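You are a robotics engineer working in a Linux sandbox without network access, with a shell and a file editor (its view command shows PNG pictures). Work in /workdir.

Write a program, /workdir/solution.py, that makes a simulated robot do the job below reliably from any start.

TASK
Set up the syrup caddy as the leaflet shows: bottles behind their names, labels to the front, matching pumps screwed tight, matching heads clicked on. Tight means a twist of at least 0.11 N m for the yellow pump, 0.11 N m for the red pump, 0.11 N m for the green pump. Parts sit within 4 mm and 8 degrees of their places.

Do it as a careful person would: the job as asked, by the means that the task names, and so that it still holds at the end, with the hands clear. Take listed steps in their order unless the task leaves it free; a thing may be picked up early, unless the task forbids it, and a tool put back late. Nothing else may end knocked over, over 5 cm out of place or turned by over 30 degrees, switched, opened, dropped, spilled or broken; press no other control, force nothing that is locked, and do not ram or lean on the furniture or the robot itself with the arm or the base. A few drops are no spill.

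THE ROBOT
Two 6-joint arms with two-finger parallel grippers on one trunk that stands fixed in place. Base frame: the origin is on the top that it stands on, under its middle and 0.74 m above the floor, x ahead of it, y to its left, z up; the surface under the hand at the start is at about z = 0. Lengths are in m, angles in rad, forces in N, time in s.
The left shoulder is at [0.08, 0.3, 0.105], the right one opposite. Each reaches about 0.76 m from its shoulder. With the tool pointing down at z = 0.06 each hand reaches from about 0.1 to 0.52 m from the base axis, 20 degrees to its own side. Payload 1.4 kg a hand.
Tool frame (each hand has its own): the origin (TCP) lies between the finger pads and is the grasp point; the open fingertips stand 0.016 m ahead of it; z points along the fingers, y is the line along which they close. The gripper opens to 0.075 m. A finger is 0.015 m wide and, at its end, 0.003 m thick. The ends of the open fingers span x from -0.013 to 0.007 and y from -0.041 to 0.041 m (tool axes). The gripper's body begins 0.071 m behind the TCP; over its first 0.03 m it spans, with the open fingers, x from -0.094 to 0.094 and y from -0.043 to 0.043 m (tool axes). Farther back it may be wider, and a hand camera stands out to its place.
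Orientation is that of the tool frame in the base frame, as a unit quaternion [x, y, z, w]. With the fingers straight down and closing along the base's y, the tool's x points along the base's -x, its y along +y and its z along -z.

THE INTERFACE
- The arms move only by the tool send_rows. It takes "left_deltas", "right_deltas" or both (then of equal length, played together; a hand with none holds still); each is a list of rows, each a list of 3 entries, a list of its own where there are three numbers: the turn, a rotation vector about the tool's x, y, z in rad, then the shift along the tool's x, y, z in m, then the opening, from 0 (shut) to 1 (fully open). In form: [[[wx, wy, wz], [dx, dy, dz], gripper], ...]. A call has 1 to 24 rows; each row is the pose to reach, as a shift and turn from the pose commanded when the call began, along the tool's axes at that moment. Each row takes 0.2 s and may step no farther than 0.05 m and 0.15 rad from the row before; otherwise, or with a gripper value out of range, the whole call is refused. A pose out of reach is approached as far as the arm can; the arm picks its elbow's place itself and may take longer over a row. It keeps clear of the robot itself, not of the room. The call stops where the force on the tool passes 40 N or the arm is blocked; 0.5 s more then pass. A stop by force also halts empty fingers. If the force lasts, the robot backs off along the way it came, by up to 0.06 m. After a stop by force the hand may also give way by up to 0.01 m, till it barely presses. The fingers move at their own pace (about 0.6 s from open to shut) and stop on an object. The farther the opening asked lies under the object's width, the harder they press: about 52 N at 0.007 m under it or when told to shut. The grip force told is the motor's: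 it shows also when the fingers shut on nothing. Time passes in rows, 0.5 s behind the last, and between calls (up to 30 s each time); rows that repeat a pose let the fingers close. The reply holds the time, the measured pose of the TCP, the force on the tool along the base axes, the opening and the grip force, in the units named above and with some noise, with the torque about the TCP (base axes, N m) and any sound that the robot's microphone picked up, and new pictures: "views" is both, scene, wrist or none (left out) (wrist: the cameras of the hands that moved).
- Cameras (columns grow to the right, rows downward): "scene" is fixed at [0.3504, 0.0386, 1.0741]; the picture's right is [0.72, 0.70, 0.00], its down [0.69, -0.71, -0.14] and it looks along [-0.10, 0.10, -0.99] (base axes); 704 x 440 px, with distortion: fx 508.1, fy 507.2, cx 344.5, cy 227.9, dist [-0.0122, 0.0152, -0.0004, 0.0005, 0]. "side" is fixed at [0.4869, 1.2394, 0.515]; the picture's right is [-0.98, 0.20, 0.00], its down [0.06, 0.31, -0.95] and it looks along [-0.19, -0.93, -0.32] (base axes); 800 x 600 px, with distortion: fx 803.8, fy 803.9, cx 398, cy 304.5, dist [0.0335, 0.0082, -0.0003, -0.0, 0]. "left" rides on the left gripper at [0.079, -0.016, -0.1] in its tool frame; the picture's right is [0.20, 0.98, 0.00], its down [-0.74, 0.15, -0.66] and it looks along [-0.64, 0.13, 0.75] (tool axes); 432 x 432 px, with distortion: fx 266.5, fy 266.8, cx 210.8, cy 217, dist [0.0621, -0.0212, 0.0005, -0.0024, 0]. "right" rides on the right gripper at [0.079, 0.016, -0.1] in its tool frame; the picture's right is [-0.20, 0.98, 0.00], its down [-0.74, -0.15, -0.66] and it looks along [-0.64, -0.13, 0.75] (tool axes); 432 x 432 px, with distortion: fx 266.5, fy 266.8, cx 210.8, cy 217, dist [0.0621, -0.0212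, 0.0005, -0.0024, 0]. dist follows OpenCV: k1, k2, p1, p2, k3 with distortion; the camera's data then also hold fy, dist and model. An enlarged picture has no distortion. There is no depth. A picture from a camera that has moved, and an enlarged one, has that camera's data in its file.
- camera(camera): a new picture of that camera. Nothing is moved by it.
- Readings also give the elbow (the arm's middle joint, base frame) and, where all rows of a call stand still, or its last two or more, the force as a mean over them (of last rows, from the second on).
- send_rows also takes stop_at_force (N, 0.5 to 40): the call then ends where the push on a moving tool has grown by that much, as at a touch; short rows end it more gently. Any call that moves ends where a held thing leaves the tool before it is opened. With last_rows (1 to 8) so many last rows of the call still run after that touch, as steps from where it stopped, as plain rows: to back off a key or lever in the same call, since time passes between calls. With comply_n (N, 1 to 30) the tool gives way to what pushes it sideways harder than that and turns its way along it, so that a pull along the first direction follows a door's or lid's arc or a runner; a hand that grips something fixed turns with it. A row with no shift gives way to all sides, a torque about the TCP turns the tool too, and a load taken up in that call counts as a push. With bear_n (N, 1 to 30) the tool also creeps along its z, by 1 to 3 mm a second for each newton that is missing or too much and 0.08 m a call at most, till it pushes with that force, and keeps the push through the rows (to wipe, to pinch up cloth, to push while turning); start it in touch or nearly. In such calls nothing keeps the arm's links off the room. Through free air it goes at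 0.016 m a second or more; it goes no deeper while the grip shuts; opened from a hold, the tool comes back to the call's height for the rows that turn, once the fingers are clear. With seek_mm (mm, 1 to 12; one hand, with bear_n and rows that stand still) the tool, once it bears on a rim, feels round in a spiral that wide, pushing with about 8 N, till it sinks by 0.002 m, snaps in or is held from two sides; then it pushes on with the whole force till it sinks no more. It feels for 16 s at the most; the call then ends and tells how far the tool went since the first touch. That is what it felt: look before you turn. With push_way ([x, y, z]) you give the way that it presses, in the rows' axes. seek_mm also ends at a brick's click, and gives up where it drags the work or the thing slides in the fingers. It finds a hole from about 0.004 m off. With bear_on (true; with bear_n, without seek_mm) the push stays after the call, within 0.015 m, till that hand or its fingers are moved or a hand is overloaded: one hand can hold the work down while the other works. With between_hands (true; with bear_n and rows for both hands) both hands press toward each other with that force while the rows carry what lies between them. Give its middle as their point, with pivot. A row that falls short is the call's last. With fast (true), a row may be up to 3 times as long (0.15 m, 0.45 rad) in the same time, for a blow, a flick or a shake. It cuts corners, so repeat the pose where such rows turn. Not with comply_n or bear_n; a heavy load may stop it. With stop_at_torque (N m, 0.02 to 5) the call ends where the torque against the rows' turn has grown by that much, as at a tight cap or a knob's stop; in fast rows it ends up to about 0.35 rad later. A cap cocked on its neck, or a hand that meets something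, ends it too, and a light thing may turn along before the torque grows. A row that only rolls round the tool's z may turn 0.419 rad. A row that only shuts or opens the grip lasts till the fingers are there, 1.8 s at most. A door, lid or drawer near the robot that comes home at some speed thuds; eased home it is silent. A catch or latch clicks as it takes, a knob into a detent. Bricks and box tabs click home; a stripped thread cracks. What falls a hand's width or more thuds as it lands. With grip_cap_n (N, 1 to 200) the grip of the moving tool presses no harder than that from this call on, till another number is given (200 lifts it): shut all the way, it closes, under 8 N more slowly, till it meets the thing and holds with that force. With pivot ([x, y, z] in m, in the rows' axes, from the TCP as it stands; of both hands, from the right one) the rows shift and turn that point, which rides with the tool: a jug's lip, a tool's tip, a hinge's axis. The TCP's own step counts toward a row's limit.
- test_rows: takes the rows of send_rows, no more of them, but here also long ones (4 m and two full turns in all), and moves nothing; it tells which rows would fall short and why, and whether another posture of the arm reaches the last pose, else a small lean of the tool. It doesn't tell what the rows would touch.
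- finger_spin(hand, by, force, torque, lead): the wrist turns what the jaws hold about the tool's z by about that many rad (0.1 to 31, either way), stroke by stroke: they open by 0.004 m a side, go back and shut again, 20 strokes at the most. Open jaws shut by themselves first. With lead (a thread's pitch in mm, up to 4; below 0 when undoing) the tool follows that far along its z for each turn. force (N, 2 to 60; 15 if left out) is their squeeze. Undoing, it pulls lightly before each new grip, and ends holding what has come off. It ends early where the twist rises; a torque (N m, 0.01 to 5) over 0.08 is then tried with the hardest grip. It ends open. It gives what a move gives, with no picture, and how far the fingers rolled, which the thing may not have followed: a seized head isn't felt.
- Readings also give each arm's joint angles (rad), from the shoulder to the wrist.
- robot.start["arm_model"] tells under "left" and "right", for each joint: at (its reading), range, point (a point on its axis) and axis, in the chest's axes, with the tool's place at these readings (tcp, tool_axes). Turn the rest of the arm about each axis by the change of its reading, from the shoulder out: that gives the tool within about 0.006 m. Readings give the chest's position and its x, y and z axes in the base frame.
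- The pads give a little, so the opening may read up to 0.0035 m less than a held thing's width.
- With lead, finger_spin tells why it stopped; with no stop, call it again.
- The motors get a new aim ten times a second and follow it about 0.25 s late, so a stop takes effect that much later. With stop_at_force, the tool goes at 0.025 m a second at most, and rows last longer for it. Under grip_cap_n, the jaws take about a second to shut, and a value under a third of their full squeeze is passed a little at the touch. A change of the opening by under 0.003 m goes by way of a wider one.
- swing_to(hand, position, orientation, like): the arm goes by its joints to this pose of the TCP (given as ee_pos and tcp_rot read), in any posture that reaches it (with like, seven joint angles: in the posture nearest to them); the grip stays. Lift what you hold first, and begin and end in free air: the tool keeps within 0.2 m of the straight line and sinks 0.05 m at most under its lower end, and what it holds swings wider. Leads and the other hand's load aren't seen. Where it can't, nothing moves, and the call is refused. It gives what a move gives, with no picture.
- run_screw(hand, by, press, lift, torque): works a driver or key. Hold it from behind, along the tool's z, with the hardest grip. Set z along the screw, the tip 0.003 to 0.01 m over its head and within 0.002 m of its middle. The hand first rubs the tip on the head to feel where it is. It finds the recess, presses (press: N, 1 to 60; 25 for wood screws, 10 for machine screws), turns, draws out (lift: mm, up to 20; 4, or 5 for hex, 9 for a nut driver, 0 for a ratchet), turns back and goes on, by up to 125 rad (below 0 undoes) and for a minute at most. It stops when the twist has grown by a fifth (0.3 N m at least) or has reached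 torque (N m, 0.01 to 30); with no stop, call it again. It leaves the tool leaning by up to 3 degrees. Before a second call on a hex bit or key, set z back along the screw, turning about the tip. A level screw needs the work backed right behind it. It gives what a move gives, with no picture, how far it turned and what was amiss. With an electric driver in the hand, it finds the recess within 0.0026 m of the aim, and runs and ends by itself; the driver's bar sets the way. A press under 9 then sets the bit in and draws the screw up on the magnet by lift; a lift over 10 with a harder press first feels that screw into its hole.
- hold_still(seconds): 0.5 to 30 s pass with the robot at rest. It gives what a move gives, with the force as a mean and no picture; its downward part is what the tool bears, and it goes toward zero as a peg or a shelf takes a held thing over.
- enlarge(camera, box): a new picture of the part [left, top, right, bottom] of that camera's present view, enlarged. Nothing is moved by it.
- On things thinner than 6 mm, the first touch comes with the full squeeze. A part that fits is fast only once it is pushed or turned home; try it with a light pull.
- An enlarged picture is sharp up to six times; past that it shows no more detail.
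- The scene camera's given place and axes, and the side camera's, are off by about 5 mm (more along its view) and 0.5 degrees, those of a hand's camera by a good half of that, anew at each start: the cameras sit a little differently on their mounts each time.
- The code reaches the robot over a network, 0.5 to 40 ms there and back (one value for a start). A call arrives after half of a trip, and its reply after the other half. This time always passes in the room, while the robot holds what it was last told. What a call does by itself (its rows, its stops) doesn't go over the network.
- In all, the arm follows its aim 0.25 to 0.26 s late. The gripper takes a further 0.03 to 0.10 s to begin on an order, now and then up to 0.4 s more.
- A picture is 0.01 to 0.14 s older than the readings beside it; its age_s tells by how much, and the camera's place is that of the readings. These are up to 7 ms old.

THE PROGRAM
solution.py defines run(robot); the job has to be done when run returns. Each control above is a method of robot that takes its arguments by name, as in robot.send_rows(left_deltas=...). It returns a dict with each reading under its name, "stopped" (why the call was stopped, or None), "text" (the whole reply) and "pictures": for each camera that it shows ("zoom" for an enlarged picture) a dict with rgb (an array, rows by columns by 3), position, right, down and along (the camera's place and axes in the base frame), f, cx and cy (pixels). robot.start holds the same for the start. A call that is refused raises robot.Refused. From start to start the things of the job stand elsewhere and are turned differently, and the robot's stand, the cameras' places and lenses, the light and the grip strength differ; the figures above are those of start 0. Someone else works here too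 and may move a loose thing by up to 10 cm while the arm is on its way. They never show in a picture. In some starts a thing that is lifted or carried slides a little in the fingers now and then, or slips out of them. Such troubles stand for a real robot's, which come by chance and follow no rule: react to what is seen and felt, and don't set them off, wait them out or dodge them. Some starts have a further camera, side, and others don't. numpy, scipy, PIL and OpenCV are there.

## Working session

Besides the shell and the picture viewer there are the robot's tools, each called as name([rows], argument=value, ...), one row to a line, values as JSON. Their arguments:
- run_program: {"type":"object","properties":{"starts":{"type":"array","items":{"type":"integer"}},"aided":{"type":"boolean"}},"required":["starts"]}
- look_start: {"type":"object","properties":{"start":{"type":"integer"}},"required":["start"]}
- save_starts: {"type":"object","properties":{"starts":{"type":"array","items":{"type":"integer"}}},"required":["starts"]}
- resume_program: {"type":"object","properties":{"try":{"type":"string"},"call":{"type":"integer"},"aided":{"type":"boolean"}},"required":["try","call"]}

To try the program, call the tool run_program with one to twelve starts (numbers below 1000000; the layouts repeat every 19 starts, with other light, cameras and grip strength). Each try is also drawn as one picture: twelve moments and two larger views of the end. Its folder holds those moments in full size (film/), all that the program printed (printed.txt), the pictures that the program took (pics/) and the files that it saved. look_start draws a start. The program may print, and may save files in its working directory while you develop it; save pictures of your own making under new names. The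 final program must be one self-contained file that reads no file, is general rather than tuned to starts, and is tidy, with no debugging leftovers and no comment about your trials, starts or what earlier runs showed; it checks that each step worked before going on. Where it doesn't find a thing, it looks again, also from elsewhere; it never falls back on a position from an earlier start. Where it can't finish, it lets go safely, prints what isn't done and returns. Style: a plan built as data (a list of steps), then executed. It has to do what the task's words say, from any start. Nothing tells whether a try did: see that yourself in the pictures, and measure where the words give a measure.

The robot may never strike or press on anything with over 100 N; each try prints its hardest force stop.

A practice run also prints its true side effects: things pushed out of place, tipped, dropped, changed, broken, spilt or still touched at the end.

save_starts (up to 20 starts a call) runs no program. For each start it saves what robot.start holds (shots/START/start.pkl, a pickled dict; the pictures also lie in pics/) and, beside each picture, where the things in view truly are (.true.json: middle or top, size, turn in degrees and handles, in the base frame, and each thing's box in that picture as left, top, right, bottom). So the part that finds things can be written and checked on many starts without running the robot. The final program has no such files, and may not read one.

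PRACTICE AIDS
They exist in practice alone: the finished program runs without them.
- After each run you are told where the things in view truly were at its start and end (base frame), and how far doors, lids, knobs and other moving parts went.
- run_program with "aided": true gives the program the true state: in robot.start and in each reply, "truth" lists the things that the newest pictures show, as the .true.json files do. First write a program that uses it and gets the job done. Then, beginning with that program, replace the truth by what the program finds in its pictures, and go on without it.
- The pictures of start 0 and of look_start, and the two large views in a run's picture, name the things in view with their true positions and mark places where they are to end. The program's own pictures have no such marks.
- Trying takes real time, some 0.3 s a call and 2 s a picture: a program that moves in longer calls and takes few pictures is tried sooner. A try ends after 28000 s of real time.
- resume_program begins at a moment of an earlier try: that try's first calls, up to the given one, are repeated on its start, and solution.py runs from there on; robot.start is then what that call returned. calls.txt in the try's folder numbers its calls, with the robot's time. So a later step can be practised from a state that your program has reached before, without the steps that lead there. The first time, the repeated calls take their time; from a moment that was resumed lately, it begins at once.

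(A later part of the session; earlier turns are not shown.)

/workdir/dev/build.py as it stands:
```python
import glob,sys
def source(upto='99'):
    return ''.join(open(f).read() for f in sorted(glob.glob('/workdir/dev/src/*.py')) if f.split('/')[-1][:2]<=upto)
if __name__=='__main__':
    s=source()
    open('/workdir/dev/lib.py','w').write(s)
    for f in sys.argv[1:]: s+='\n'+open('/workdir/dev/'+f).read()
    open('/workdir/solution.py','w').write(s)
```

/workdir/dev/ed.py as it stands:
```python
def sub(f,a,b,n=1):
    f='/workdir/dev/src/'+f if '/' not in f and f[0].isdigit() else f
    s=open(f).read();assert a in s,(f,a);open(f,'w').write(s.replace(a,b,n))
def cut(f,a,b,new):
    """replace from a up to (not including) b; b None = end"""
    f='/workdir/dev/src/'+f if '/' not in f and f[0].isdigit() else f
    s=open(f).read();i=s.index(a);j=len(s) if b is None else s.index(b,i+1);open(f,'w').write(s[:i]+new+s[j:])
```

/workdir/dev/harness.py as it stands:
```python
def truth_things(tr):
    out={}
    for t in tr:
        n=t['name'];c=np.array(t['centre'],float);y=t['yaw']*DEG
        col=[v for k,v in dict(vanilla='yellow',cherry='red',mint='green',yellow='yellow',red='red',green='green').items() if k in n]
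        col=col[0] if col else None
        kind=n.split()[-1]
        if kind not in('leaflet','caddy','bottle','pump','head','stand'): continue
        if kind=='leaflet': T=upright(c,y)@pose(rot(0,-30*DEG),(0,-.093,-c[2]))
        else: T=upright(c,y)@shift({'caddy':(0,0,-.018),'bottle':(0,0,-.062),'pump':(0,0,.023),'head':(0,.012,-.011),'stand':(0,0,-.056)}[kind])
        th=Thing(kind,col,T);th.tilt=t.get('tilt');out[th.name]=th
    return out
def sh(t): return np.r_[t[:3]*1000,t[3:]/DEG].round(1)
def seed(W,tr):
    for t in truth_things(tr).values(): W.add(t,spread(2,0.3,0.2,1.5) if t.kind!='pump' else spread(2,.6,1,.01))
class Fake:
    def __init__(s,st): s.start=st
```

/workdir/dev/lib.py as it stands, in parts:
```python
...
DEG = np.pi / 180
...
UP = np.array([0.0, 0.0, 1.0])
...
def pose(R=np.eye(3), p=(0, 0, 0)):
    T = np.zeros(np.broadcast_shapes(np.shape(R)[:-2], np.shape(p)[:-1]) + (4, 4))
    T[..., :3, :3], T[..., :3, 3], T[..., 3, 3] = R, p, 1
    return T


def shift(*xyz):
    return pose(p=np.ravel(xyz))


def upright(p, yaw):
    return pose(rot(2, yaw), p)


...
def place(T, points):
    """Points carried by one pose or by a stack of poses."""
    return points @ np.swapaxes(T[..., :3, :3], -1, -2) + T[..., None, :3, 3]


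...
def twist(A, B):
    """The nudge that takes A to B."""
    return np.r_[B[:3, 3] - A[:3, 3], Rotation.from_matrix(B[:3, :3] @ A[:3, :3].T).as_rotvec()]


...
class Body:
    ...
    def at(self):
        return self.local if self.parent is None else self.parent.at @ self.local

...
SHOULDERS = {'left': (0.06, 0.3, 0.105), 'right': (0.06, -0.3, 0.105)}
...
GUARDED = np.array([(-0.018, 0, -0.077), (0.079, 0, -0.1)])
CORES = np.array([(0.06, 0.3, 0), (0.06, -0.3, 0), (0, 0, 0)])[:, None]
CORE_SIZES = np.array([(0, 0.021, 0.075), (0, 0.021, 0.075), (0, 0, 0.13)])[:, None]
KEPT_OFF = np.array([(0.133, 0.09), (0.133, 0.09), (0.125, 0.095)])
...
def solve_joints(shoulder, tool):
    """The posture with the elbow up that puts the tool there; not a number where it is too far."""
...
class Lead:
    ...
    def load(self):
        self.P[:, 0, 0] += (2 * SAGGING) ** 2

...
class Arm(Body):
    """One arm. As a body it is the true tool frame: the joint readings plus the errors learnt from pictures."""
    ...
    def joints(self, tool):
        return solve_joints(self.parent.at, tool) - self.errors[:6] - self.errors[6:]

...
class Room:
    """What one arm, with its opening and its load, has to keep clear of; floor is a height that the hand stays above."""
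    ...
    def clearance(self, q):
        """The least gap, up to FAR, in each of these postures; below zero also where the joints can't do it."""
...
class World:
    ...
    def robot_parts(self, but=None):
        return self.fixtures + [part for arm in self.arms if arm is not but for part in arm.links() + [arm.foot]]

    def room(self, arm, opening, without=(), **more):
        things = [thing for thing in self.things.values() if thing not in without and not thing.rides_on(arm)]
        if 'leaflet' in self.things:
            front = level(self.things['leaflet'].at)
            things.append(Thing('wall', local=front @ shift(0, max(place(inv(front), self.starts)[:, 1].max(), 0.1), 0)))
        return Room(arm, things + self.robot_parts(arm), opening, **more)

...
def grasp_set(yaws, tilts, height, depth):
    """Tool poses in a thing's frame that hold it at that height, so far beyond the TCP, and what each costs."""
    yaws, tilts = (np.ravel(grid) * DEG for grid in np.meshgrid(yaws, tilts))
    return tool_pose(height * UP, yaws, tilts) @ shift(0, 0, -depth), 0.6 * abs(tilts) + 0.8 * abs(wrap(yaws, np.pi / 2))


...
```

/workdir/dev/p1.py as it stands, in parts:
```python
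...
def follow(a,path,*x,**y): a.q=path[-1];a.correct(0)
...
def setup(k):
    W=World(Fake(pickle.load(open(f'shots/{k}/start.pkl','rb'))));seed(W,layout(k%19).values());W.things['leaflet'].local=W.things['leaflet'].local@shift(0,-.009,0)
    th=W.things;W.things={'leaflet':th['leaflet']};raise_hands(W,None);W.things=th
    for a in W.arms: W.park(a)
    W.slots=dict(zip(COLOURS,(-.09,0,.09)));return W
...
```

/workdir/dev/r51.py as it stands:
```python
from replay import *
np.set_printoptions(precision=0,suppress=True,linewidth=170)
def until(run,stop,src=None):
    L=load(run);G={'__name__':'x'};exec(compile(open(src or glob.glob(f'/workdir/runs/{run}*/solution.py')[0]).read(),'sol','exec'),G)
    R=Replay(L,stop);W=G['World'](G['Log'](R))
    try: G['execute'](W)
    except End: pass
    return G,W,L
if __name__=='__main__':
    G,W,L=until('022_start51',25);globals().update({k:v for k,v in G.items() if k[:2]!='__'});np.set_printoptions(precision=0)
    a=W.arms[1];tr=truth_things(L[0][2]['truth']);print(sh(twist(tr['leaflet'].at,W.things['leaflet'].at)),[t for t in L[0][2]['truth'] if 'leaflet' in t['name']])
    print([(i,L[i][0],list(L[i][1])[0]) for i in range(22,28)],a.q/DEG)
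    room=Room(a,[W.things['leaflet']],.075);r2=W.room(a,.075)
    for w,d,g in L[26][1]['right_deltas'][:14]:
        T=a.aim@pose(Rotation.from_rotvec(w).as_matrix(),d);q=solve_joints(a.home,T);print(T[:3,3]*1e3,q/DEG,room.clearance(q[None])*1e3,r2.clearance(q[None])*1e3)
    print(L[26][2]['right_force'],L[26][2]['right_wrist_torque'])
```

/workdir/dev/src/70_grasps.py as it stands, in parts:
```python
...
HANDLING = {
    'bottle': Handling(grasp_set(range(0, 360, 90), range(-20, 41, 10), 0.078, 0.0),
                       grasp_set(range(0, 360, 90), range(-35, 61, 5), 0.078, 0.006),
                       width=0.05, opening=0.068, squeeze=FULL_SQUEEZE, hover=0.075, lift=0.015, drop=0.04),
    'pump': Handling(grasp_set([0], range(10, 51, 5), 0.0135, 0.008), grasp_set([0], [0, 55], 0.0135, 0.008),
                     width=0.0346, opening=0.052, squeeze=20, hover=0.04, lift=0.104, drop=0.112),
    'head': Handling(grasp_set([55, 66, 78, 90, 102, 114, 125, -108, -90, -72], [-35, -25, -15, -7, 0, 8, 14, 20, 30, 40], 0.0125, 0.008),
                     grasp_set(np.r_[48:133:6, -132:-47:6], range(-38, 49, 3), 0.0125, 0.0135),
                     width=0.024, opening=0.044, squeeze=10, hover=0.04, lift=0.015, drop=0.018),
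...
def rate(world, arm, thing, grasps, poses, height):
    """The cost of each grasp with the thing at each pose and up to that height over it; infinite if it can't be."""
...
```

run_program(starts=[54,55,57,52,58,53,63,13], aided=true)

```text
start 54: the program ran to its end; ended at 895 s after 644 calls; force stops 0; side effects: none; picture: runs/024_start54/film.png
truly, at the start (base frame, m): small vanilla bottle middle [0.37, 0.387, 0.062], turned -118.0 degrees; small cherry bottle middle [0.448, 0.099, 0.062], turned -124.0 degrees; small mint bottle middle [0.496, 0.276, 0.062], turned 38.0 degrees; yellow pump middle [0.242, -0.026, 0.089], turned -163.0 degrees; yellow pump head middle [0.093, 0.162, 0.011], turned 26.0 degrees; red pump middle [0.36, 0.01, 0.089], turned -163.0 degrees; red pump head middle [0.072, 0.092, 0.011], turned -154.0 degrees; green pump middle [0.301, -0.008, 0.089], turned -163.0 degrees; green pump head middle [0.144, -0.111, 0.011], turned -129.0 degrees; syrup caddy middle [0.279, 0.18, 0.018], turned -135.0 degrees; pump stand middle [0.301, -0.008, 0.056], turned -163.0 degrees; syrup leaflet middle [0.544, -0.075, 0.133], turned -131.0 degrees
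truly, at the end (base frame, m): small vanilla bottle middle [0.343, 0.244, 0.071], turned -138.0 degrees; small cherry bottle middle [0.279, 0.18, 0.071], turned -138.0 degrees; small mint bottle middle [0.216, 0.116, 0.071], turned -137.0 degrees; yellow pump middle [0.343, 0.244, 0.096], turned -119.0 degrees; yellow pump head middle [0.334, 0.253, 0.165], turned -135.0 degrees; red pump middle [0.279, 0.18, 0.096], turned -152.0 degrees; red pump head middle [0.072, 0.092, 0.011], turned -154.0 degrees; green pump middle [0.216, 0.116, 0.096], turned -152.0 degrees; green pump head middle [0.207, 0.125, 0.165], turned -135.0 degrees
Could not get the yellow head within reach: the yellow head is not where it was thought to be. 57
Could not get the red head within reach: no hand can take the red head. 65
Could not get the yellow head within reach: the left arm was stopped: stopped in row 10 (left hand): the held thing left the tool; the commanded pose is now the measured one. 100
Could not get the red head within reach: no hand can take the red head. 109
Could not get the red head within reach: no hand can take the red head. 166
Could not get the red head within reach: no hand can take the red head. 172
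Could not click the red head on: no hand can take the red head to its place. 582
Could not click the red head on: no hand can take the red head to its place. 620
Could not click the red head on: no hand can take the red head to its place. 626
Could not click the red head on: no hand can take the red head to its place. 632
Not done: click the red head on.

start 55: the program ran to its end; ended at 853 s after 580 calls; force stops 0; side effects: none; picture: runs/024_start55/film.png
truly, at the start (base frame, m): small vanilla bottle middle [0.456, 0.37, 0.062], turned -103.0 degrees; small cherry bottle middle [0.429, 0.167, 0.062], turned 34.0 degrees; small mint bottle middle [0.584, 0.257, 0.062], turned -100.0 degrees; yellow pump middle [0.298, -0.023, 0.089], turned -113.0 degrees; yellow pump head middle [0.115, 0.18, 0.011], turned -178.0 degrees; red pump middle [0.347, 0.091, 0.089], turned -113.0 degrees; red pump head middle [0.07, 0.076, 0.011], turned -94.0 degrees; green pump middle [0.322, 0.034, 0.089], turned -113.0 degrees; green pump head middle [0.158, -0.078, 0.011], turned -108.0 degrees; syrup caddy middle [0.315, 0.216, 0.018], turned -135.0 degrees; pump stand middle [0.322, 0.034, 0.056], turned -113.0 degrees; syrup leaflet middle [0.561, -0.038, 0.133], turned -137.0 degrees
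truly, at the end (base frame, m): small vanilla bottle middle [0.378, 0.279, 0.071], turned -137.0 degrees; small cherry bottle middle [0.315, 0.216, 0.071], turned -137.0 degrees; small mint bottle middle [0.251, 0.152, 0.071], turned -137.0 degrees; yellow pump middle [0.378, 0.279, 0.096], turned -62.0 degrees; yellow pump head middle [0.37, 0.288, 0.165], turned -135.0 degrees; red pump middle [0.315, 0.216, 0.096], turned -92.0 degrees; red pump head middle [0.306, 0.224, 0.165], turned -135.0 degrees; green pump middle [0.251, 0.152, 0.096], turned -108.0 degrees; green pump head middle [0.243, 0.161, 0.165], turned -137.0 degrees
The caddy is set up.

start 57: the program ran to its end; ended at 910 s after 626 calls; force stops 0; side effects: none; picture: runs/024_start57/film.png
truly, at the start (base frame, m): small vanilla bottle middle [0.407, 0.279, 0.062], turned 78.0 degrees; small cherry bottle middle [0.424, 0.051, 0.062], turned -137.0 degrees; small mint bottle middle [0.497, 0.243, 0.062], turned -151.0 degrees; yellow pump middle [0.232, -0.161, 0.089], turned -130.0 degrees; yellow pump head middle [0.109, 0.015, 0.011], turned -149.0 degrees; red pump middle [0.312, -0.066, 0.089], turned -130.0 degrees; red pump head middle [0.156, -0.101, 0.011], turned -93.0 degrees; green pump middle [0.272, -0.113, 0.089], turned -130.0 degrees; green pump head middle [0.027, -0.116, 0.011], turned -126.0 degrees; syrup caddy middle [0.279, 0.11, 0.018], turned -135.0 degrees; pump stand middle [0.272, -0.113, 0.056], turned -130.0 degrees; syrup leaflet middle [0.524, -0.146, 0.133], turned -141.0 degrees
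truly, at the end (base frame, m): small vanilla bottle middle [0.343, 0.173, 0.071], turned -137.0 degrees; small cherry bottle middle [0.279, 0.109, 0.071], turned -137.0 degrees; small mint bottle middle [0.216, 0.046, 0.071], turned -137.0 degrees; yellow pump middle [0.343, 0.173, 0.096], turned -79.0 degrees; yellow pump head middle [0.334, 0.181, 0.165], turned -135.0 degrees; red pump middle [0.279, 0.109, 0.096], turned -121.0 degrees; red pump head middle [0.271, 0.118, 0.165], turned -135.0 degrees; green pump middle [0.216, 0.046, 0.096], turned -122.0 degrees; green pump head middle [0.207, 0.054, 0.165], turned -135.0 degrees; syrup leaflet middle [0.524, -0.146, 0.133], turned -141.0 degrees; pump stand middle [0.272, -0.113, 0.056], turned -130.0 degrees
Could not stand the yellow bottle behind its name: no hand gets a view of the yellow bottle. 129
The caddy is set up.

start 52: the program ran to its end; ended at 850 s after 533 calls; force stops 0; side effects: none; picture: runs/024_start52/film.png
truly, at the start (base frame, m): small vanilla bottle middle [0.387, 0.355, 0.062], turned -57.0 degrees; small cherry bottle middle [0.483, 0.088, 0.062], turned -23.0 degrees; small mint bottle middle [0.503, 0.195, 0.062], turned -78.0 degrees; yellow pump middle [0.352, -0.101, 0.089], turned -128.0 degrees; yellow pump head middle [0.222, 0.19, 0.011], turned 109.0 degrees; red pump middle [0.428, -0.003, 0.089], turned -128.0 degrees; red pump head middle [0.215, -0.013, 0.011], turned -93.0 degrees; green pump middle [0.39, -0.052, 0.089], turned -128.0 degrees; green pump head middle [0.111, -0.045, 0.011], turned -130.0 degrees; syrup caddy middle [0.35, 0.18, 0.018], turned -135.0 degrees; pump stand middle [0.39, -0.052, 0.056], turned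 -128.0 degrees; syrup leaflet middle [0.606, -0.086, 0.133], turned -134.0 degrees
truly, at the end (base frame, m): small vanilla bottle middle [0.414, 0.244, 0.071], turned -137.0 degrees; small cherry bottle middle [0.35, 0.18, 0.071], turned -137.0 degrees; small mint bottle middle [0.286, 0.117, 0.071], turned -137.0 degrees; yellow pump middle [0.414, 0.244, 0.096], turned -92.0 degrees; yellow pump head middle [0.405, 0.253, 0.165], turned -135.0 degrees; red pump middle [0.35, 0.18, 0.096], turned -121.0 degrees; red pump head middle [0.342, 0.189, 0.165], turned -135.0 degrees; green pump middle [0.286, 0.117, 0.096], turned -122.0 degrees; green pump head middle [0.278, 0.125, 0.165], turned -135.0 degrees; pump stand middle [0.39, -0.052, 0.056], turned -128.0 degrees
The caddy is set up.

start 58: the program ran to its end; ended at 849 s after 529 calls; force stops 0; side effects: none; picture: runs/024_start58/film.png
truly, at the start (base frame, m): small vanilla bottle middle [0.118, -0.078, 0.062], turned -7.0 degrees; small cherry bottle middle [0.279, -0.014, 0.062], turned 17.0 degrees; small mint bottle middle [0.129, 0.062, 0.062], turned 86.0 degrees; yellow pump middle [0.583, -0.22, 0.089], turned -28.0 degrees; yellow pump head middle [0.41, -0.309, 0.011], turned -41.0 degrees; red pump middle [0.474, -0.161, 0.089], turned -28.0 degrees; red pump head middle [0.34, -0.372, 0.011], turned -14.0 degrees; green pump middle [0.528, -0.19, 0.089], turned -28.0 degrees; green pump head middle [0.44, -0.454, 0.011], turned -2.0 degrees; pump stand middle [0.528, -0.19, 0.056], turned -28.0 degrees; syrup caddy middle [0.279, -0.18, 0.018], turned -45.0 degrees; syrup leaflet middle [0.562, 0.076, 0.133], turned -45.0 degrees
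truly, at the end (base frame, m): small vanilla bottle middle [0.216, -0.117, 0.071], turned -47.0 degrees; small cherry bottle middle [0.28, -0.18, 0.071], turned -46.0 degrees; small mint bottle middle [0.343, -0.244, 0.071], turned -48.0 degrees; yellow pump middle [0.216, -0.117, 0.096], turned 23.0 degrees; yellow pump head middle [0.207, -0.125, 0.165], turned -45.0 degrees; red pump middle [0.28, -0.18, 0.096], turned -18.0 degrees; red pump head middle [0.271, -0.189, 0.165], turned -44.0 degrees; green pump middle [0.343, -0.244, 0.096], turned -31.0 degrees; green pump head middle [0.334, -0.252, 0.165], turned -45.0 degrees; syrup leaflet middle [0.562, 0.076, 0.133], turned -45.0 degrees
Could not screw the red pump tight: the right arm fell short of a pose. 304
The caddy is set up.

start 53: the program ran to its end; ended at 1149 s after 832 calls; force stops 0; side effects: none; picture: runs/024_start53/film.png
truly, at the start (base frame, m): small vanilla bottle middle [0.379, 0.327, 0.062], turned -131.0 degrees; small cherry bottle middle [0.449, 0.057, 0.062], turned 37.0 degrees; small mint bottle middle [0.538, 0.132, 0.062], turned -34.0 degrees; yellow pump middle [0.304, -0.113, 0.089], turned -142.0 degrees; yellow pump head middle [0.096, 0.072, 0.011], turned -161.0 degrees; red pump middle [0.402, -0.037, 0.089], turned -142.0 degrees; red pump head middle [0.104, -0.051, 0.011], turned -81.0 degrees; green pump middle [0.353, -0.075, 0.089], turned -142.0 degrees; green pump head middle [0.019, -0.106, 0.011], turned -166.0 degrees; syrup caddy middle [0.279, 0.11, 0.018], turned -135.0 degrees; pump stand middle [0.353, -0.075, 0.056], turned -142.0 degrees; syrup leaflet middle [0.526, -0.16, 0.133], turned -137.0 degrees
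truly, at the end (base frame, m): small vanilla bottle middle [0.343, 0.173, 0.071], turned -137.0 degrees; small cherry bottle middle [0.279, 0.109, 0.071], turned -136.0 degrees; small mint bottle middle [0.216, 0.046, 0.071], turned -137.0 degrees; yellow pump middle [0.343, 0.173, 0.096], turned -122.0 degrees; yellow pump head middle [0.335, 0.182, 0.165], turned -134.0 degrees; red pump middle [0.279, 0.109, 0.096], turned -150.0 degrees; red pump head middle [0.271, 0.118, 0.165], turned -134.0 degrees; green pump middle [0.216, 0.046, 0.096], turned -152.0 degrees; green pump head middle [0.207, 0.054, 0.165], turned -135.0 degrees; syrup leaflet middle [0.526, -0.16, 0.133], turned -137.0 degrees; pump stand middle [0.353, -0.075, 0.056], turned -142.0 degrees
Could not get the green head within reach: the hand does not get down to the green head. 158
Could not click the yellow head on: the left arm fell short of a pose. 645
Could not click the red head on: the red head is not where it was thought to be. 662
Could not get the red head within reach: the fingers missed the red head. 689
Could not click the yellow head on: the left arm fell short of a pose. 742
The caddy is set up.

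start 63: the program ran to its end; ended at 987 s after 652 calls; force stops 0; side effects: none; picture: runs/024_start63/film.png
truly, at the start (base frame, m): small vanilla bottle middle [0.378, 0.469, 0.062], turned 34.0 degrees; small cherry bottle middle [0.445, 0.194, 0.062], turned -154.0 degrees; small mint bottle middle [0.473, 0.304, 0.062], turned 44.0 degrees; yellow pump middle [0.278, 0.043, 0.089], turned -153.0 degrees; yellow pump head middle [0.132, 0.237, 0.011], turned -172.0 degrees; red pump middle [0.388, 0.099, 0.089], turned -153.0 degrees; red pump head middle [0.117, 0.089, 0.011], turned -122.0 degrees; green pump middle [0.333, 0.071, 0.089], turned -153.0 degrees; green pump head middle [0.189, -0.04, 0.011], turned -147.0 degrees; syrup caddy middle [0.279, 0.251, 0.018], turned -135.0 degrees; pump stand middle [0.333, 0.071, 0.056], turned -153.0 degrees; syrup leaflet middle [0.495, -0.065, 0.133], turned -139.0 degrees
truly, at the end (base frame, m): small vanilla bottle middle [0.343, 0.315, 0.071], turned -138.0 degrees; small cherry bottle middle [0.28, 0.251, 0.071], turned -136.0 degrees; small mint bottle middle [0.216, 0.187, 0.071], turned -137.0 degrees; yellow pump middle [0.343, 0.315, 0.096], turned -109.0 degrees; yellow pump head middle [0.132, 0.237, 0.011], turned -172.0 degrees; red pump middle [0.28, 0.251, 0.096], turned -134.0 degrees; red pump head middle [0.271, 0.259, 0.165], turned -135.0 degrees; green pump middle [0.216, 0.187, 0.096], turned -137.0 degrees; green pump head middle [0.207, 0.196, 0.165], turned -135.0 degrees; syrup leaflet middle [0.495, -0.065, 0.133], turned -139.0 degrees; pump stand middle [0.333, 0.071, 0.056], turned -153.0 degrees
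Could not find everything: the yellow head has not been found. 86
Could not get the yellow head within reach: no hand can take the yellow head. 127
Could not get the yellow head within reach: no hand can take the yellow head. 138
Could not get the yellow head within reach: no hand can take the yellow head. 147
Could not get the yellow head within reach: no hand can take the yellow head. 156
Could not click the yellow head on: no hand can take the yellow head to its place. 538
Could not click the yellow head on: no hand can take the yellow head to its place. 616
Could not click the yellow head on: no hand can take the yellow head to its place. 625
Could not click the yellow head on: no hand can take the yellow head to its place. 634
Not done: click the yellow head on.

start 13: the program ran to its end; ended at 852 s after 534 calls; force stops 0; side effects: none; picture: runs/024_start13/film.png
truly, at the start (base frame, m): small vanilla bottle middle [0.461, 0.224, 0.062], turned 54.0 degrees; small cherry bottle middle [0.398, 0.124, 0.062], turned -46.0 degrees; small mint bottle middle [0.495, 0.395, 0.062], turned -120.0 degrees; yellow pump middle [0.225, -0.07, 0.089], turned -127.0 degrees; yellow pump head middle [0.164, 0.114, 0.011], turned -56.0 degrees; red pump middle [0.3, 0.028, 0.089], turned -127.0 degrees; red pump head middle [0.067, 0.049, 0.011], turned -117.0 degrees; green pump middle [0.262, -0.021, 0.089], turned -127.0 degrees; green pump head middle [0.124, 0.002, 0.011], turned 77.0 degrees; syrup caddy middle [0.315, 0.216, 0.018], turned -135.0 degrees; syrup leaflet middle [0.463, -0.088, 0.133], turned -136.0 degrees; pump stand middle [0.262, -0.021, 0.056], turned -127.0 degrees
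truly, at the end (base frame, m): small vanilla bottle middle [0.379, 0.279, 0.071], turned -137.0 degrees; small cherry bottle middle [0.315, 0.216, 0.071], turned -138.0 degrees; small mint bottle middle [0.251, 0.152, 0.071], turned -138.0 degrees; yellow pump middle [0.379, 0.279, 0.096], turned -63.0 degrees; yellow pump head middle [0.37, 0.288, 0.165], turned -135.0 degrees; red pump middle [0.315, 0.216, 0.096], turned -93.0 degrees; red pump head middle [0.306, 0.224, 0.165], turned -135.0 degrees; green pump middle [0.251, 0.152, 0.096], turned -123.0 degrees; green pump head middle [0.243, 0.161, 0.165], turned -135.0 degrees; syrup leaflet middle [0.463, -0.088, 0.133], turned -136.0 degrees
The caddy is set up.
```

```bash
cd /workdir/dev; cat > fs2.py <<'E'
import sys,pickle,glob,os,re;sys.path.insert(0,'/workdir/dev')
from lib import *
np.set_printoptions(precision=0,suppress=True,linewidth=170)
for f in sorted(glob.glob(f'/workdir/runs/{sys.argv[1]}*/log.pkl')):
    L=pickle.load(open(f,'rb'))
    for i,(n,k,r) in enumerate(L):
        if n=='send_rows' and 'out of reach' in r['text']:
            h=[x for x in k if x.endswith('deltas')][0][:-7];T=pose(Rotation.from_quat(r[h+'_tcp_rot']).as_matrix(),r[h+'_ee_pos']);q=solve_joints(shift(SHOULDERS[h]),T)
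            P=place(T,GUARDED)[None];g=norm(np.maximum(abs(P-CORES)-CORE_SIZES,0),axis=-1)-KEPT_OFF
            print(f.split('/')[3],i,h,T[:3,3]*1e3,q/DEG,g.ravel()*1e3,[l[:200] for l in r['text'].split('\n') if 'out of reach' in l])
E
python3 fs2.py 024; python3 fs2.py 022; grep -n -A14 "STEP click the yellow" ../runs/024_start53/say.txt | cut -c1-150 | head -60
```

```text
024_start53 643 left [111.  69.  19.] [-78. -20. 147.  24.  -1.  -8.] [ 64.  12. 238. 376.  14. 115.] ["left hand out of reach, approached as far as the arm can: row 1 (row 1: the arm would meet the robot's body; short by 0.004 m and 0.017 rad)"]
024_start53 740 left [113.  71.  22.] [-81. -20. 147.  25.   6.   5.] [ 63.   8. 239. 371.  11. 102.] ["left hand out of reach, approached as far as the arm can: row 1 (row 1: the arm would meet the robot's body; short by 0.006 m and 0.017 rad)"]
024_start58 302 right [ 283. -179.  138.] [31.  4. 97. 78. -2. 11.] [389. 470. 162. 144. 223. 243.] ["right hand out of reach, approached as far as the arm can: row 1 (row 1: the arm can't take that pose from this posture; short by 0.0 m and 0.122 rad)"]
022_start51 44 right [81. 46. 70.] [  73.   10.  110.   54.   14. -100.] [133. 154. 184. 271.  -9.  -4.] ["right hand out of reach, approached as far as the arm can: row 16 (row 16: the arm would meet the robot's body; short by 0.01 m and 0.035 rad)"]
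022_start53 441 left [111.  72.  44.] [-83. -32. 151.  24.  10.   7.] [ 52.   1. 252. 378.  15. 107.] ["left hand out of reach, approached as far as the arm can: row 2 (row 2: the arm would meet the robot's body; short by 0.018 m and 0.0 rad)"]
022_start53 514 left [112.  71.  44.] [-83. -31. 151.  23.  10.   6.] [ 53.   2. 251. 377.  15. 107.] ["left hand out of reach, approached as far as the arm can: row 2 (row 2: the arm would meet the robot's body; short by 0.013 m and 0.0 rad)"]
022_start53 529 left [112.  69.  45.] [-83. -32. 151.  23.  10.   6.] [ 54.   3. 250. 376.  15. 105.] ["left hand out of reach, approached as far as the arm can: row 2 (row 2: the arm would meet the robot's body; short by 0.013 m and 0.0 rad)"]
022_start53 544 left [114.  71.  45.] [-83. -31. 151.  23.  10.   6.] [ 54.   2. 251. 377.  16. 106.] ["left hand out of reach, approached as far as the arm can: row 2 (row 2: the arm would meet the robot's body; short by 0.015 m and 0.0 rad)"]
022_start55 593 left [184. 289. 355.] [-16. -44.  84.  83.  10.   5.] [210. 177. 534. 548. 301. 277.] ["left hand out of reach, approached as far as the arm can: row 11 (row 11: the arm can't take that pose from this posture; short by 0.015 m and 0.07 rad)"]
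022_start63 5 right [ 172. -300.  333.] [  5. -47.  88.  85.  -4.  -2.] [530. 543. 190. 163. 292. 268.] ['right hand out of reach, approached as far as the arm can: row 5 (row 5: joint 4 at its end (1 is at the shoulder); short by 0.02 m and 0.087 rad)']
134:STEP click the yellow head on 634
135- #639 [1.3 1.6 -1.3] c69 s100 gb92 gh100 rh100 f99 | yh[0.87 0.84] d[-0.1 -0.2 0.5 0 -0 0 ] e[1.7 2.5 0.6 0.3]
136- #642 [0.2 0.4 -0.1] c62 gh100 rh98 f95 | yh[0.88 0.88 0.84] d[0 0.1 -0 -0 -0 0 ] e[1.7 2.5 0.6 0.3]
137-TROUBLE the left arm fell short of a pose
138- search leaflet 0.87 None [462 -88 0]
139-STEP click the red head on 655
140- #659 [-0.7 0.4 -0.8] s82 f99 | rh[0.00 0.00 0.00 0.00] d[0 -0 -0 -0 -0 0] e[-71.3 19.8 -0.1 10 ]
141- #661 [-0.1 -0.1 -0.1] s83 f99 | rh[0.00 0.00 0.00 0.00] d[0 -0 -0 -0 -0 0] e[-71.2 19.7 -0.1 10 ]
142-TROUBLE the red head is not where it was thought to be
143- search leaflet 0.88 None [462 -88 0]
144- search red head 1.0 None [212 -90 0]
145-STEP get the red head within reach 672
146- #680 [2.5 0.5 1 ] c0 s61 gh60 f1 | rh[0.74 0.71 0.70 0.70] d[0.5 -2.3 -0.1 0 0 0.5] e[1.4 1.6 0.3 -0.3]
147- #683 [0.9 -0.5 0.3] s78 gh67 f1 | rh[0.67 0.68 0.68] d[-0.3 0.2 -0.1 0 -0 0.1] e[1.1 1.7 0.2 -0.3]
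148-TROUBLE the fingers missed the red head
--
159:STEP click the yellow head on 733
160- #736 [0.7 1.5 -1 ] c67 s57 gb82 rh100 f98 | yh[0.86 0.87] d[-0.1 -0.1 0.1 -0 -0 -0 ] e[1.6 2.9 0.9 0.2]
161- #739 [-0 0.4 -0.1] c61 rh99 f92 | yh[0.90 0.91 0.91 0.89] d[-0 0 -0.1 -0 -0.1 -0 ] e[1.6 2.9 0.8 0.1]
162-TROUBLE the left arm fell short of a pose
163- search leaflet 0.89 None [462 -88 -0]
164-STEP click the red head on 753
165- #756 [-1 0.2 -1.6] s74 f97 | rh[0.98 0.98] d[-0.1 -0.1 0.1 0 -0 0 ] e[0.8 2.1 -0.1 -0.3]
166- #759 [0.7 0.3 0.2] s99 f97 | rh[0.89 0.91 0.66] d[-0 -0 -0 -0.1 -0 -0 ] e[0.8 2.1 -0.2 -0.3]
167- #766 [-1.5 -0.3 -0.6] s85 f78 | rh[0.33 0.36 0.36 0.34] d[0 0 0 0 0 0] e[0.4 -3.6 0.7 -20.5]
168- #768 [-0 0 -0] s90 f77 | rh[0.85 0.58 0.47 0.59] d[3.4 -0.1 -2.4 -10.9 -0.4 -14.5] e[-1.4 0.2 0.3 -2.5]
169- #771 [-1 -0.6 -0.3] c62 s88 rb37 yb73 gp90 yp99 gh99 f82 | rh[0.91 0.94 0.94] d[0.2 -0.1 -0.2 -0.7 0.4 -0.6] e[2.2 2.7 1.4 -1 ] rp[0.94 0.94 0.94
170- #775 [0.3 0.6 0.2] c70 s91 rb39 yb74 gp95 yp99 gh100 f87 | rh[0.87 0.89 0.89 0.89] d[0 0 -0 -0.1 0.1 -0.1] e[1.8 1.8 1 -1 ] rp[0.94 0.93 0.93 0.9
171- press -4.6 heard: snap
172- #787 [-0.1 -0.1 -0.3] s82 yb75 rp98 yp100 gh94 f95 | rh[0.98 0.98 0.98 0.97] d[0.2 -0.2 0.3 0.4 0.1 0.6] e[1.5 1.6 1.3 -0.5]
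173:STEP click the yellow head on 788
174- #792 [0.3 0.7 -0.8] c39 s65 gb84 f89 | yh[0.92 0.92] d[0.1 -0.1 0.1 0.1 -0 0 ] e[1.7 2.8 0.9 0.2]
175- #795 [0.3 0.1 -0.1] c64 s76 f93 | yh[0.82 0.82 0.82 0.82] d[-0.1 0 -0.1 -0 -0 -0 ] e[1.6 2.8 0.9 0.2]
176- #800 [-0 0.1 0 ] c72 s89 gb100 f87 | yh[0.98 0.98 0.98 0.98] d[-0.8 -0.1 -1.2 -0.2 0.2 -0.4] e[1.9 3.1 1.6 -0.9]
177- #803 [-0.6 -0.6 0.3] c96 s93 gb96 rb63 yb77 rp99 rh99 f85 | yh[0.82 0.84 0.84 0.84] d[0.2 -0 -0.1 -0 -0 -0.1] e[2.4 2 1.8 -1.2] yp[0.88 0.93 0.93
178- #809 [-0.1 -0.1 -0 ] c91 s98 gb96 rb62 yb70 rp95 rh99 f83 | yh[0.81 0.83 0.84 0.84] d[0 -0 -0.1 -0 -0 -0.1] e[2.6 2.2 1.4 -1.1] yp[0.90 0.92 0.92
179- press -0.8 heard: snap
180- #821 [-0.2 -0.2 0.2] c97 s90 gb96 rb85 yb64 gp95 rp96 yp96 rh99 f98 | yh[0.93 0.94 0.94 0.94] d[-0.1 -0.2 0.7 0.2 0 0.4] e[2.2 1.5 1.5 -0.7]
181-STEP look the caddy over 822
182- search leaflet 0.88 None [462 -88 -1]
```

```bash
cd /workdir/dev; cat > e.py <<'E'
from ed import *
sub('70_grasps.py',"np.r_[48:133:6, -132:-47:6]","np.r_[30:151:6, -132:-47:6]")
E
python3 e.py; python3 build.py log.py harness.py r2.py; cat > p9.py <<'E'
from p1 import *
k=int(sys.argv[1]);name=sys.argv[2]+' head'
W=setup(k);t=W.things[name];h=HANDLING['head'];print([a.q/DEG for a in W.arms])
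if len(sys.argv)>3: t.local=upright([float(x) for x in sys.argv[3:5]]+[0],float(sys.argv[5])*DEG)@shift(0,.012,0)
print(t.at[:3,3])
gg=Arm.guard_gap;Arm.guard_gap=lambda a,q:gg(a,q)+.025
for arm in W.arms:
  other=[a for a in W.arms if a is not arm][0];q0=other.q
  for hd in [None]+list(np.arange(-2.4,2.5,.8)):
    if hd is not None: follow(other,np.array([[hd,-.65,1.45,1.4,0,0]]))
    c=rate(W,arm,t,h.any_grasps,t.at[None],h.lift)[:,0];ok=np.flatnonzero(np.isfinite(c));S=[]
    if len(ok):
      q=arm.joints(t.at@h.any_grasps[ok]);g=gg(arm,q);cl=W.room(arm,h.opening,without=[t]).clearance(q)
      for i in np.argsort(-g)[:5]:
        G=h.any_grasps[ok[i]];S.append('y%.0f t%.0f g%.0f c%.0f'%(np.arctan2(-G[0,1],G[1,1])/DEG,np.arcsin(G[:3,2]@np.cross(G[:3,1],UP))/DEG,g[i]*1e3,cl[i]*1e3))
    print(arm.hand,hd and round(hd,1),len(ok),' | '.join(S))
  follow(other,q0[None])
E
python3 p9.py 6 yellow | grep -v " 0 $"; python3 p9.py 16 red| grep -v " 0 $" | head -8; python3 - <<'E'
import pickle
L=pickle.load(open('/workdir/runs/024_start58/log.pkl','rb'))
for n,k,r in L[299:303]: print(n,{a:(len(b),[[round(x,3) for x in b[0][0]],[round(x,3) for x in b[-1][0]]]) if a.endswith('deltas') else b for a,b in k.items()},r.get('stopped'),r.get('right_joint angles'),r.get('right_wrist_torque'))
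E
```

```text
[array([34.38, -5.73, 57.3 , 80.21,  0.  ,  0.  ]), array([  0.  , -28.65,  77.35,  80.21,   0.  ,   0.  ])]
[0.13 0.23 0.  ]
right None 38 y-66 t46 g9 c3 | y-72 t46 g8 c2 | y-60 t43 g7 c4 | y-66 t43 g5 c5 | y-72 t43 g4 c4
right -2.4 37 y-66 t46 g9 c3 | y-72 t46 g8 c2 | y-60 t43 g7 c4 | y-66 t43 g5 c5 | y-72 t43 g4 c4
right -1.6 5 y-66 t46 g9 c3 | y-72 t46 g8 c2 | y-60 t43 g7 c4 | y-66 t43 g5 c2 | y-48 t37 g-0 c2
right -0.8 12 y-66 t46 g9 c3 | y-72 t46 g8 c2 | y-60 t43 g7 c4 | y-66 t43 g5 c5 | y-72 t43 g4 c4
right 0.0 17 y-66 t46 g9 c3 | y-72 t46 g8 c2 | y-60 t43 g7 c4 | y-66 t43 g5 c5 | y-72 t43 g4 c4
right 0.8 35 y-66 t46 g9 c3 | y-72 t46 g8 c2 | y-60 t43 g7 c4 | y-66 t43 g5 c5 | y-72 t43 g4 c4
[array([45.84, -5.73, 57.3 , 80.21,  0.  ,  0.  ]), array([ 0.  , -5.73, 57.3 , 80.21,  0.  ,  0.  ])]
[0.08 0.08 0.  ]
left None 118 y30 t43 g31 c7 | y30 t40 g31 c7 | y30 t46 g29 c7 | y30 t37 g27 c7 | y36 t37 g24 c7
left -2.4 118 y30 t43 g31 c7 | y30 t40 g31 c7 | y30 t46 g29 c7 | y30 t37 g27 c7 | y36 t37 g24 c7
left -1.6 118 y30 t43 g31 c7 | y30 t40 g31 c7 | y30 t46 g29 c7 | y30 t37 g27 c7 | y36 t37 g24 c7
left -0.8 118 y30 t43 g31 c7 | y30 t40 g31 c7 | y30 t46 g29 c7 | y30 t37 g27 c7 | y36 t37 g24 c7
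left 0.0 118 y30 t43 g31 c7 | y30 t40 g31 c7 | y30 t46 g29 c7 | y30 t37 g27 c7 | y36 t37 g24 c7
left 0.8 118 y30 t43 g31 c7 | y30 t40 g31 c7 | y30 t46 g29 c7 | y30 t37 g27 c7 | y36 t37 g24 c7
send_rows {'right_deltas': (9, [[-0.005, 0.017, -0.003], [0.002, 0.001, 0.131]]), 'stop_at_torque': 0.22, 'tag': None} None [0.574, 0.07, 0.0, 1.698, 1.349, 1.6, -0.34] [-0.01, 0.01, 0.18]
send_rows {'right_deltas': (9, [[-0.002, 0.017, -0.009], [0.002, 0.001, 0.131]]), 'stop_at_torque': 0.22, 'tag': None} None [0.555, 0.079, 0.0, 1.689, 1.353, 1.599, -0.234] [-0.02, -0.1, 0.21]
send_rows {'right_deltas': (10, [[-0.0, 0.02, -0.019], [-0.001, 0.018, 0.131]]), 'stop_at_torque': 0.22, 'tag': None} None [0.546, 0.077, 0.0, 1.693, 1.354, 1.599, -0.19] [0.07, 0.03, 0.93]
send_rows {'right_deltas': (1, [[0.0, 0.0, 0.0], [0.0, 0.0, 0.0]]), 'grip_cap_n': 200, 'tag': None} None [0.55, 0.077, 0.0, 1.691, 1.358, 1.599, -0.197] [0.0, -0.02, -0.01]
```

```bash
cd /workdir/runs; grep -h "stroke True" 02[24]_*/say.txt | awk '{printf "%s/%s/%s/%s/%s  ", $3,$4,$5,$7,$8}'; echo; echo; grep -h "stroke False True" 02[24]_*/say.txt | awk '{printf "%s/%s/%s/%s  ", $4,$5,$7,$8}'; cat ../dev/tq.py; python3 - <<'E'
import pickle,glob,collections,re
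C=collections.Counter();mx=[]
for f in glob.glob('/workdir/runs/024*/log.pkl'):
    L=pickle.load(open(f,'rb'))
    for n,k,r in L:
        for l in r['text'].split('\n'):
            if l.startswith('heard'): C[l[:60]]+=1
print(C)
E
```

```text
True/53/110.5/None/1.07  True/69/110.5/None/0.88  True/39/110.8/None/0.95  True/95/109.5/None/0.35  True/95/109.8/None/0.32  True/100/110.8/None/0.73  True/3/109.6/stop/0.01  True/41/109.8/None/0.49  True/12/109.5/None/0.31  True/95/109.5/None/0.29  True/18/110.7/None/0.7  True/11/109.6/None/0.61  True/94/109.9/None/0.53  True/101/110.0/None/0.63  True/94/109.8/None/0.46  True/95/110.1/None/0.35  True/8/110.5/stop/0.0  True/10/109.9/None/0.69  True/98/110.4/None/0.82  True/6/110.2/stop/0.05  True/39/110.0/None/0.8  True/95/109.8/None/0.36  True/98/110.4/None/1.02  True/95/110.6/None/0.43  True/95/110.0/None/0.47  True/101/110.2/None/0.55  True/98/109.7/None/0.84  True/100/110.2/None/0.6  True/94/110.2/None/0.39  True/18/109.8/None/0.63  True/10/109.6/None/0.81  True/95/109.7/None/0.31  True/162/110.6/None/0.38  True/95/109.3/None/0.31  True/11/110.1/None/0.68  True/95/109.9/None/0.37  True/94/109.5/None/0.44  True/12/110.2/None/0.49  True/140/110.8/None/0.33  True/95/110.1/None/0.44  True/101/109.6/None/0.62  True/94/109.8/None/0.38  True/101/110.0/None/0.51  True/11/110.3/None/0.61  True/95/109.7/None/0.45  True/98/109.9/None/0.93  True/99/110.3/None/0.78  True/5/109.8/None/0.47  True/11/110.0/None/0.68  True/95/110.6/None/0.51  True/95/110.6/None/0.39  

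172/110.9/stop/-0.02  127/110.8/stop/0.01  122/111.8/stop/-0.01  132/110.8/stop/0.01  87/111.3/stop/-0.01  179/111.5/None/0.21  85/110.9/stop/-0.01  113/111.0/stop/-0.04  178/111.0/stop/0.01  87/111.1/stop/-0.02  83/111.0/stop/-0.04  85/111.1/stop/-0.03  84/110.9/stop/-0.03  import sys,pickle,glob,numpy as np
sys.path.insert(0,'dev')
from scipy.spatial.transform import Rotation as R
for run in sys.argv[1:]:
    L=pickle.load(open(glob.glob(f'/workdir/runs/{run}*/log.pkl')[0],'rb'));print(run);s=''
    for i,(n,k,r) in enumerate(L):
        if 'stop_at_torque' in k:
            h='left' if 'left_deltas' in k else 'right';M=R.from_quat(r[h+'_tcp_rot']).as_matrix();P=R.from_quat(L[i-1][2][h+'_tcp_rot']).as_matrix()
            d=R.from_matrix(M@P.T).as_rotvec()[2]*57.3
            s+=' [%d %s%.2f %.0f° t%.0f T%.2f%s]'%(i,h[0],k['stop_at_torque'],d,np.degrees(np.arccos(-M[2,2])),r[h+'_wrist_torque'][2],' STOP' if r['stopped'] else '')
    print(s)
Counter({'heard: snap': 22})
```

```bash
cd /workdir; python3 dev/tq.py 024_start58 024_start13 024_start52| sed -E 's/\[[0-9]+ [lr]0\.//g; s/ t[0-9]+ T/:/g; s/\]//g; s/22 //g' | cut -c1-900
```

```text
024_start58
 13 -144°:0.04 13 -65°:0.07 13 -144°:0.05 13 -65°:0.04 13 -141°:0.04 13 -70°:0.05 -8°:0.02 -7°:0.07 -7°:-0.02 -7°:0.08 -8°:0.00 -8°:0.00 -7°:-0.01 -7°:0.06 -7°:0.08 -7°:0.09 -7°:0.19 -7°:0.-6°:0.45 13 -144°:0.07 13 -65°:0.07 13 -144°:0.04 13 -65°:0.01 13 -144°:0.05 13 -65°:0.05 -7°:0.06 -8°:0.05 -7°:0.07 -7°:0.07 -8°:0.04 -7°:0.05 -7°:0.03 -8°:0.02 -7°:0.06 -7°:0.08 -7°:0.16 -7°:0.18 -7°:0.21 -3°:0.93 13 -144°:0.03 13 -65°:0.06 13 -140°:0.08 13 -69°:0.05 13 -144°:0.04 13 -65°:0.02 -7°:0.02 -8°:0.03 -7°:0.00 -7°:0.06 -7°:0.04 -7°:0.00 -8°:0.02 -7°:0.01 -8°:0.03 -7°:0.07 -7°:0.12 -7°:0.23 -7°:0.25 -4°:0.78 -5°:0.47
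024_start13
 13 -140°:0.06 13 -70°:0.02 13 -140°:0.05 13 -69°:0.02 13 -143°:0.03 13 -66°:0.04 -7°:0.01 -7°:0.01 -7°:0.00 -8°:0.02 -8°:0.05 -8°:0.03 -7°:0.07 -8°:0.01 -7°:0.03 -7°:0.12 -7°:0.13 -7°:0.21 -8°:0.23 -3°:0.84 13 -140°:0.07 13 -70°:0.10 13 -144°:0.05 13 -65°:0.03 13 -144°:0.02 13 -65°:0.05 -7°:0.06 -8°:0.07 -7°:0.03 -7°:0.05 -7°:0.07 -8°:0.06 -8°:0.07 -8°:0.06 -8°:0.06 -7°:0.08 -7°:0.14 -7°:0.19 -8°:0.26 -5°:0.60 13 -140°:0.05 13 -69°:0.04 13 -140°:0.04 13 -70°:0.06 13 -140°:0.11 13 -70°:0.03 -8°:0.02 -8°:0.05 -7°:0.04 -7°:0.09 -8°:0.03 -7°:0.02 -8°:0.09 -7°:0.02 -8°:0.03 -7°:0.12 -7°:0.18 -7°:0.23 -7°:0.39
024_start52
 13 -119°:0.04 13 0°:0.02 13 -120°:0.04 13 -0°:0.03 13 -119°:0.04 13 0°:0.04 13 -119°:0.09 13 0°:0.04 13 -119°:0.07 13 -0°:0.01 13 -114°:-0.04 STOP -6°:0.17 -7°:0.20 -4°:0.63 13 -140°:0.05 13 -40°:0.01 13 -140°:0.06 13 -40°:0.06 13 -140°:0.05 13 -39°:0.00 13 -140°:0.06 13 -38°:0.01 STOP -6°:0.27 -4°:0.81 13 -145°:0.07 13 -65°:0.00 13 -144°:0.01 13 -65°:0.01 13 -144°:0.06 13 -65°:0.06 -7°:0.03 -7°:0.04 -7°:0.07 -7°:0.05 -8°:0.08 -8°:0.02 -7°:0.06 -7°:0.05 -7°:0.07 -8°:0.12 -7°:0.13 -7°:0.21 -7°:0.31
```

```bash
cd /workdir/dev; python3 - <<'E'
import pickle,numpy as np
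L=pickle.load(open('/workdir/runs/024_start63/log.pkl','rb'))
for i in list(range(116,128))+list(range(532,539)):
    n,k,r=L[i]
    if n=='test_rows': print(i,list(k)[0],r['text'][:230])
print([ (i,L[i][0][:4]) for i in range(112,128)], L[116][2].get('left_joint angles'))
E
sed -i 's/for i in np.argsort(-g)\[:5\]:/for i in [i for i in np.argsort(-g) if (np.arctan2(-h.any_grasps[ok[i]][0,1],h.any_grasps[ok[i]][1,1])>0)==bool(os.environ.get("POS"))][:5]:/' p9.py; POS=1 python3 p9.py 6 yellow | grep -v " 0 $"
```

```text
[(112, 'send'), (113, 'came'), (114, 'enla'), (115, 'enla'), (116, 'enla'), (117, 'enla'), (118, 'enla'), (119, 'enla'), (120, 'enla'), (121, 'enla'), (122, 'send'), (123, 'send'), (124, 'came'), (125, 'send'), (126, 'send'), (127, 'came')] None
[array([34.38, -5.73, 57.3 , 80.21,  0.  ,  0.  ]), array([  0.  , -28.65,  77.35,  80.21,   0.  ,   0.  ])]
[0.13 0.23 0.  ]
right None 38 
right -2.4 37 
right -1.6 5 
right -0.8 12 
right 0.0 17 
right 0.8 35 
```

```bash
cd /workdir/dev; cat > p10.py <<'E'
from p1 import *
np.set_printoptions(precision=0)
W=setup(6);t=W.things['yellow head'];h=HANDLING['head'];arm=W.arms[1];gg=Arm.guard_gap;Arm.guard_gap=lambda a,q:gg(a,q)+.1
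for y in(144,156,170,186):
  for ti in(-30,-24,-18):
    G=grasp_set([y],[ti],.0125,.0135)[0];q=arm.joints(t.at@G)
    print(y,ti,q[0]/DEG,'g',gg(arm,q)*1e3,'caddy',Room(arm,[W.things['caddy']],.044).clearance(q)*1e3,'robot',Room(arm,W.robot_parts(arm),.044).clearance(q)*1e3,'all',W.room(arm,.044,without=[t]).clearance(q)*1e3)
E
python3 p10.py; cat > r53.py <<'E'
from r51 import *
G,W,L=until('024_start63',127);globals().update({k:v for k,v in G.items() if k[:2]!='__'});np.set_printoptions(precision=0)
t=W.things['yellow head'];tr=truth_things(L[0][2]['truth']);print(sh(twist(tr[t.name].at,t.at)),sh(twist(tr['caddy'].at,W.things['caddy'].at)),[a.q/DEG for a in W.arms],[a.errors[:6]/DEG for a in W.arms],[sh(twist(a.home,a.parent.at)) for a in W.arms]);h=HANDLING['head']
for a in W.arms: print(np.isfinite(rate(W,a,t,h.any_grasps,t.at[None],h.lift)).sum())
E
python3 r53.py
```

```text
144 -30 [ 68.  59.  50.  68.  30. -97.] g [19.] caddy [-16.] robot [8.] all [-16.]
144 -24 [ 70.  59.  47.  71.  24. -99.] g [8.] caddy [-7.] robot [0.] all [-7.]
144 -18 [  72.   60.   42.   75.   18. -100.] g [-3.] caddy [-5.] robot [-13.] all [-13.]
156 -30 [ 68.  nan  nan  nan  30. -83.] g [nan] caddy [-1000.] robot [-1000.] all [-1000.]
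156 -24 [ 70.  nan  nan  nan  24. -85.] g [nan] caddy [-1000.] robot [-1000.] all [-1000.]
156 -18 [ 71.  nan  nan  nan  18. -87.] g [nan] caddy [-1000.] robot [-1000.] all [-1000.]
170 -30 [ 69.  nan  nan  nan  28. -68.] g [nan] caddy [-1000.] robot [-1000.] all [-1000.]
170 -24 [ 70.  nan  nan  nan  23. -71.] g [nan] caddy [-1000.] robot [-1000.] all [-1000.]
170 -18 [ 72.  nan  nan  nan  17. -73.] g [nan] caddy [-1000.] robot [-1000.] all [-1000.]
186 -30 [ 70.  nan  nan  nan  25. -53.] g [nan] caddy [-1000.] robot [-1000.] all [-1000.]
186 -24 [ 72.  nan  nan  nan  20. -55.] g [nan] caddy [-1000.] robot [-1000.] all [-1000.]
186 -18 [ 73.  nan  nan  nan  15. -58.] g [nan] caddy [-1000.] robot [-1000.] all [-1000.]
Could not find everything: the yellow head has not been found. 86
Could not get the yellow head within reach: no hand can take the yellow head. 127
[-1.  2.  0. -0.  0. -2.] [ 1. -0.  0. -0. -0. -1.] [array([80., -5., 57., 80., -0.,  0.]), array([ 24., -29.,  78.,  80.,  -1.,  -1.])] [array([-0., -0., -1., -1., -1., -2.]), array([-0., -0.,  0.,  3., -3., -0.])] [array([-6.,  1., -2.,  0., -0., -0.]), array([ 3., -1., -0., -0.,  0., -0.])]
0
0
```

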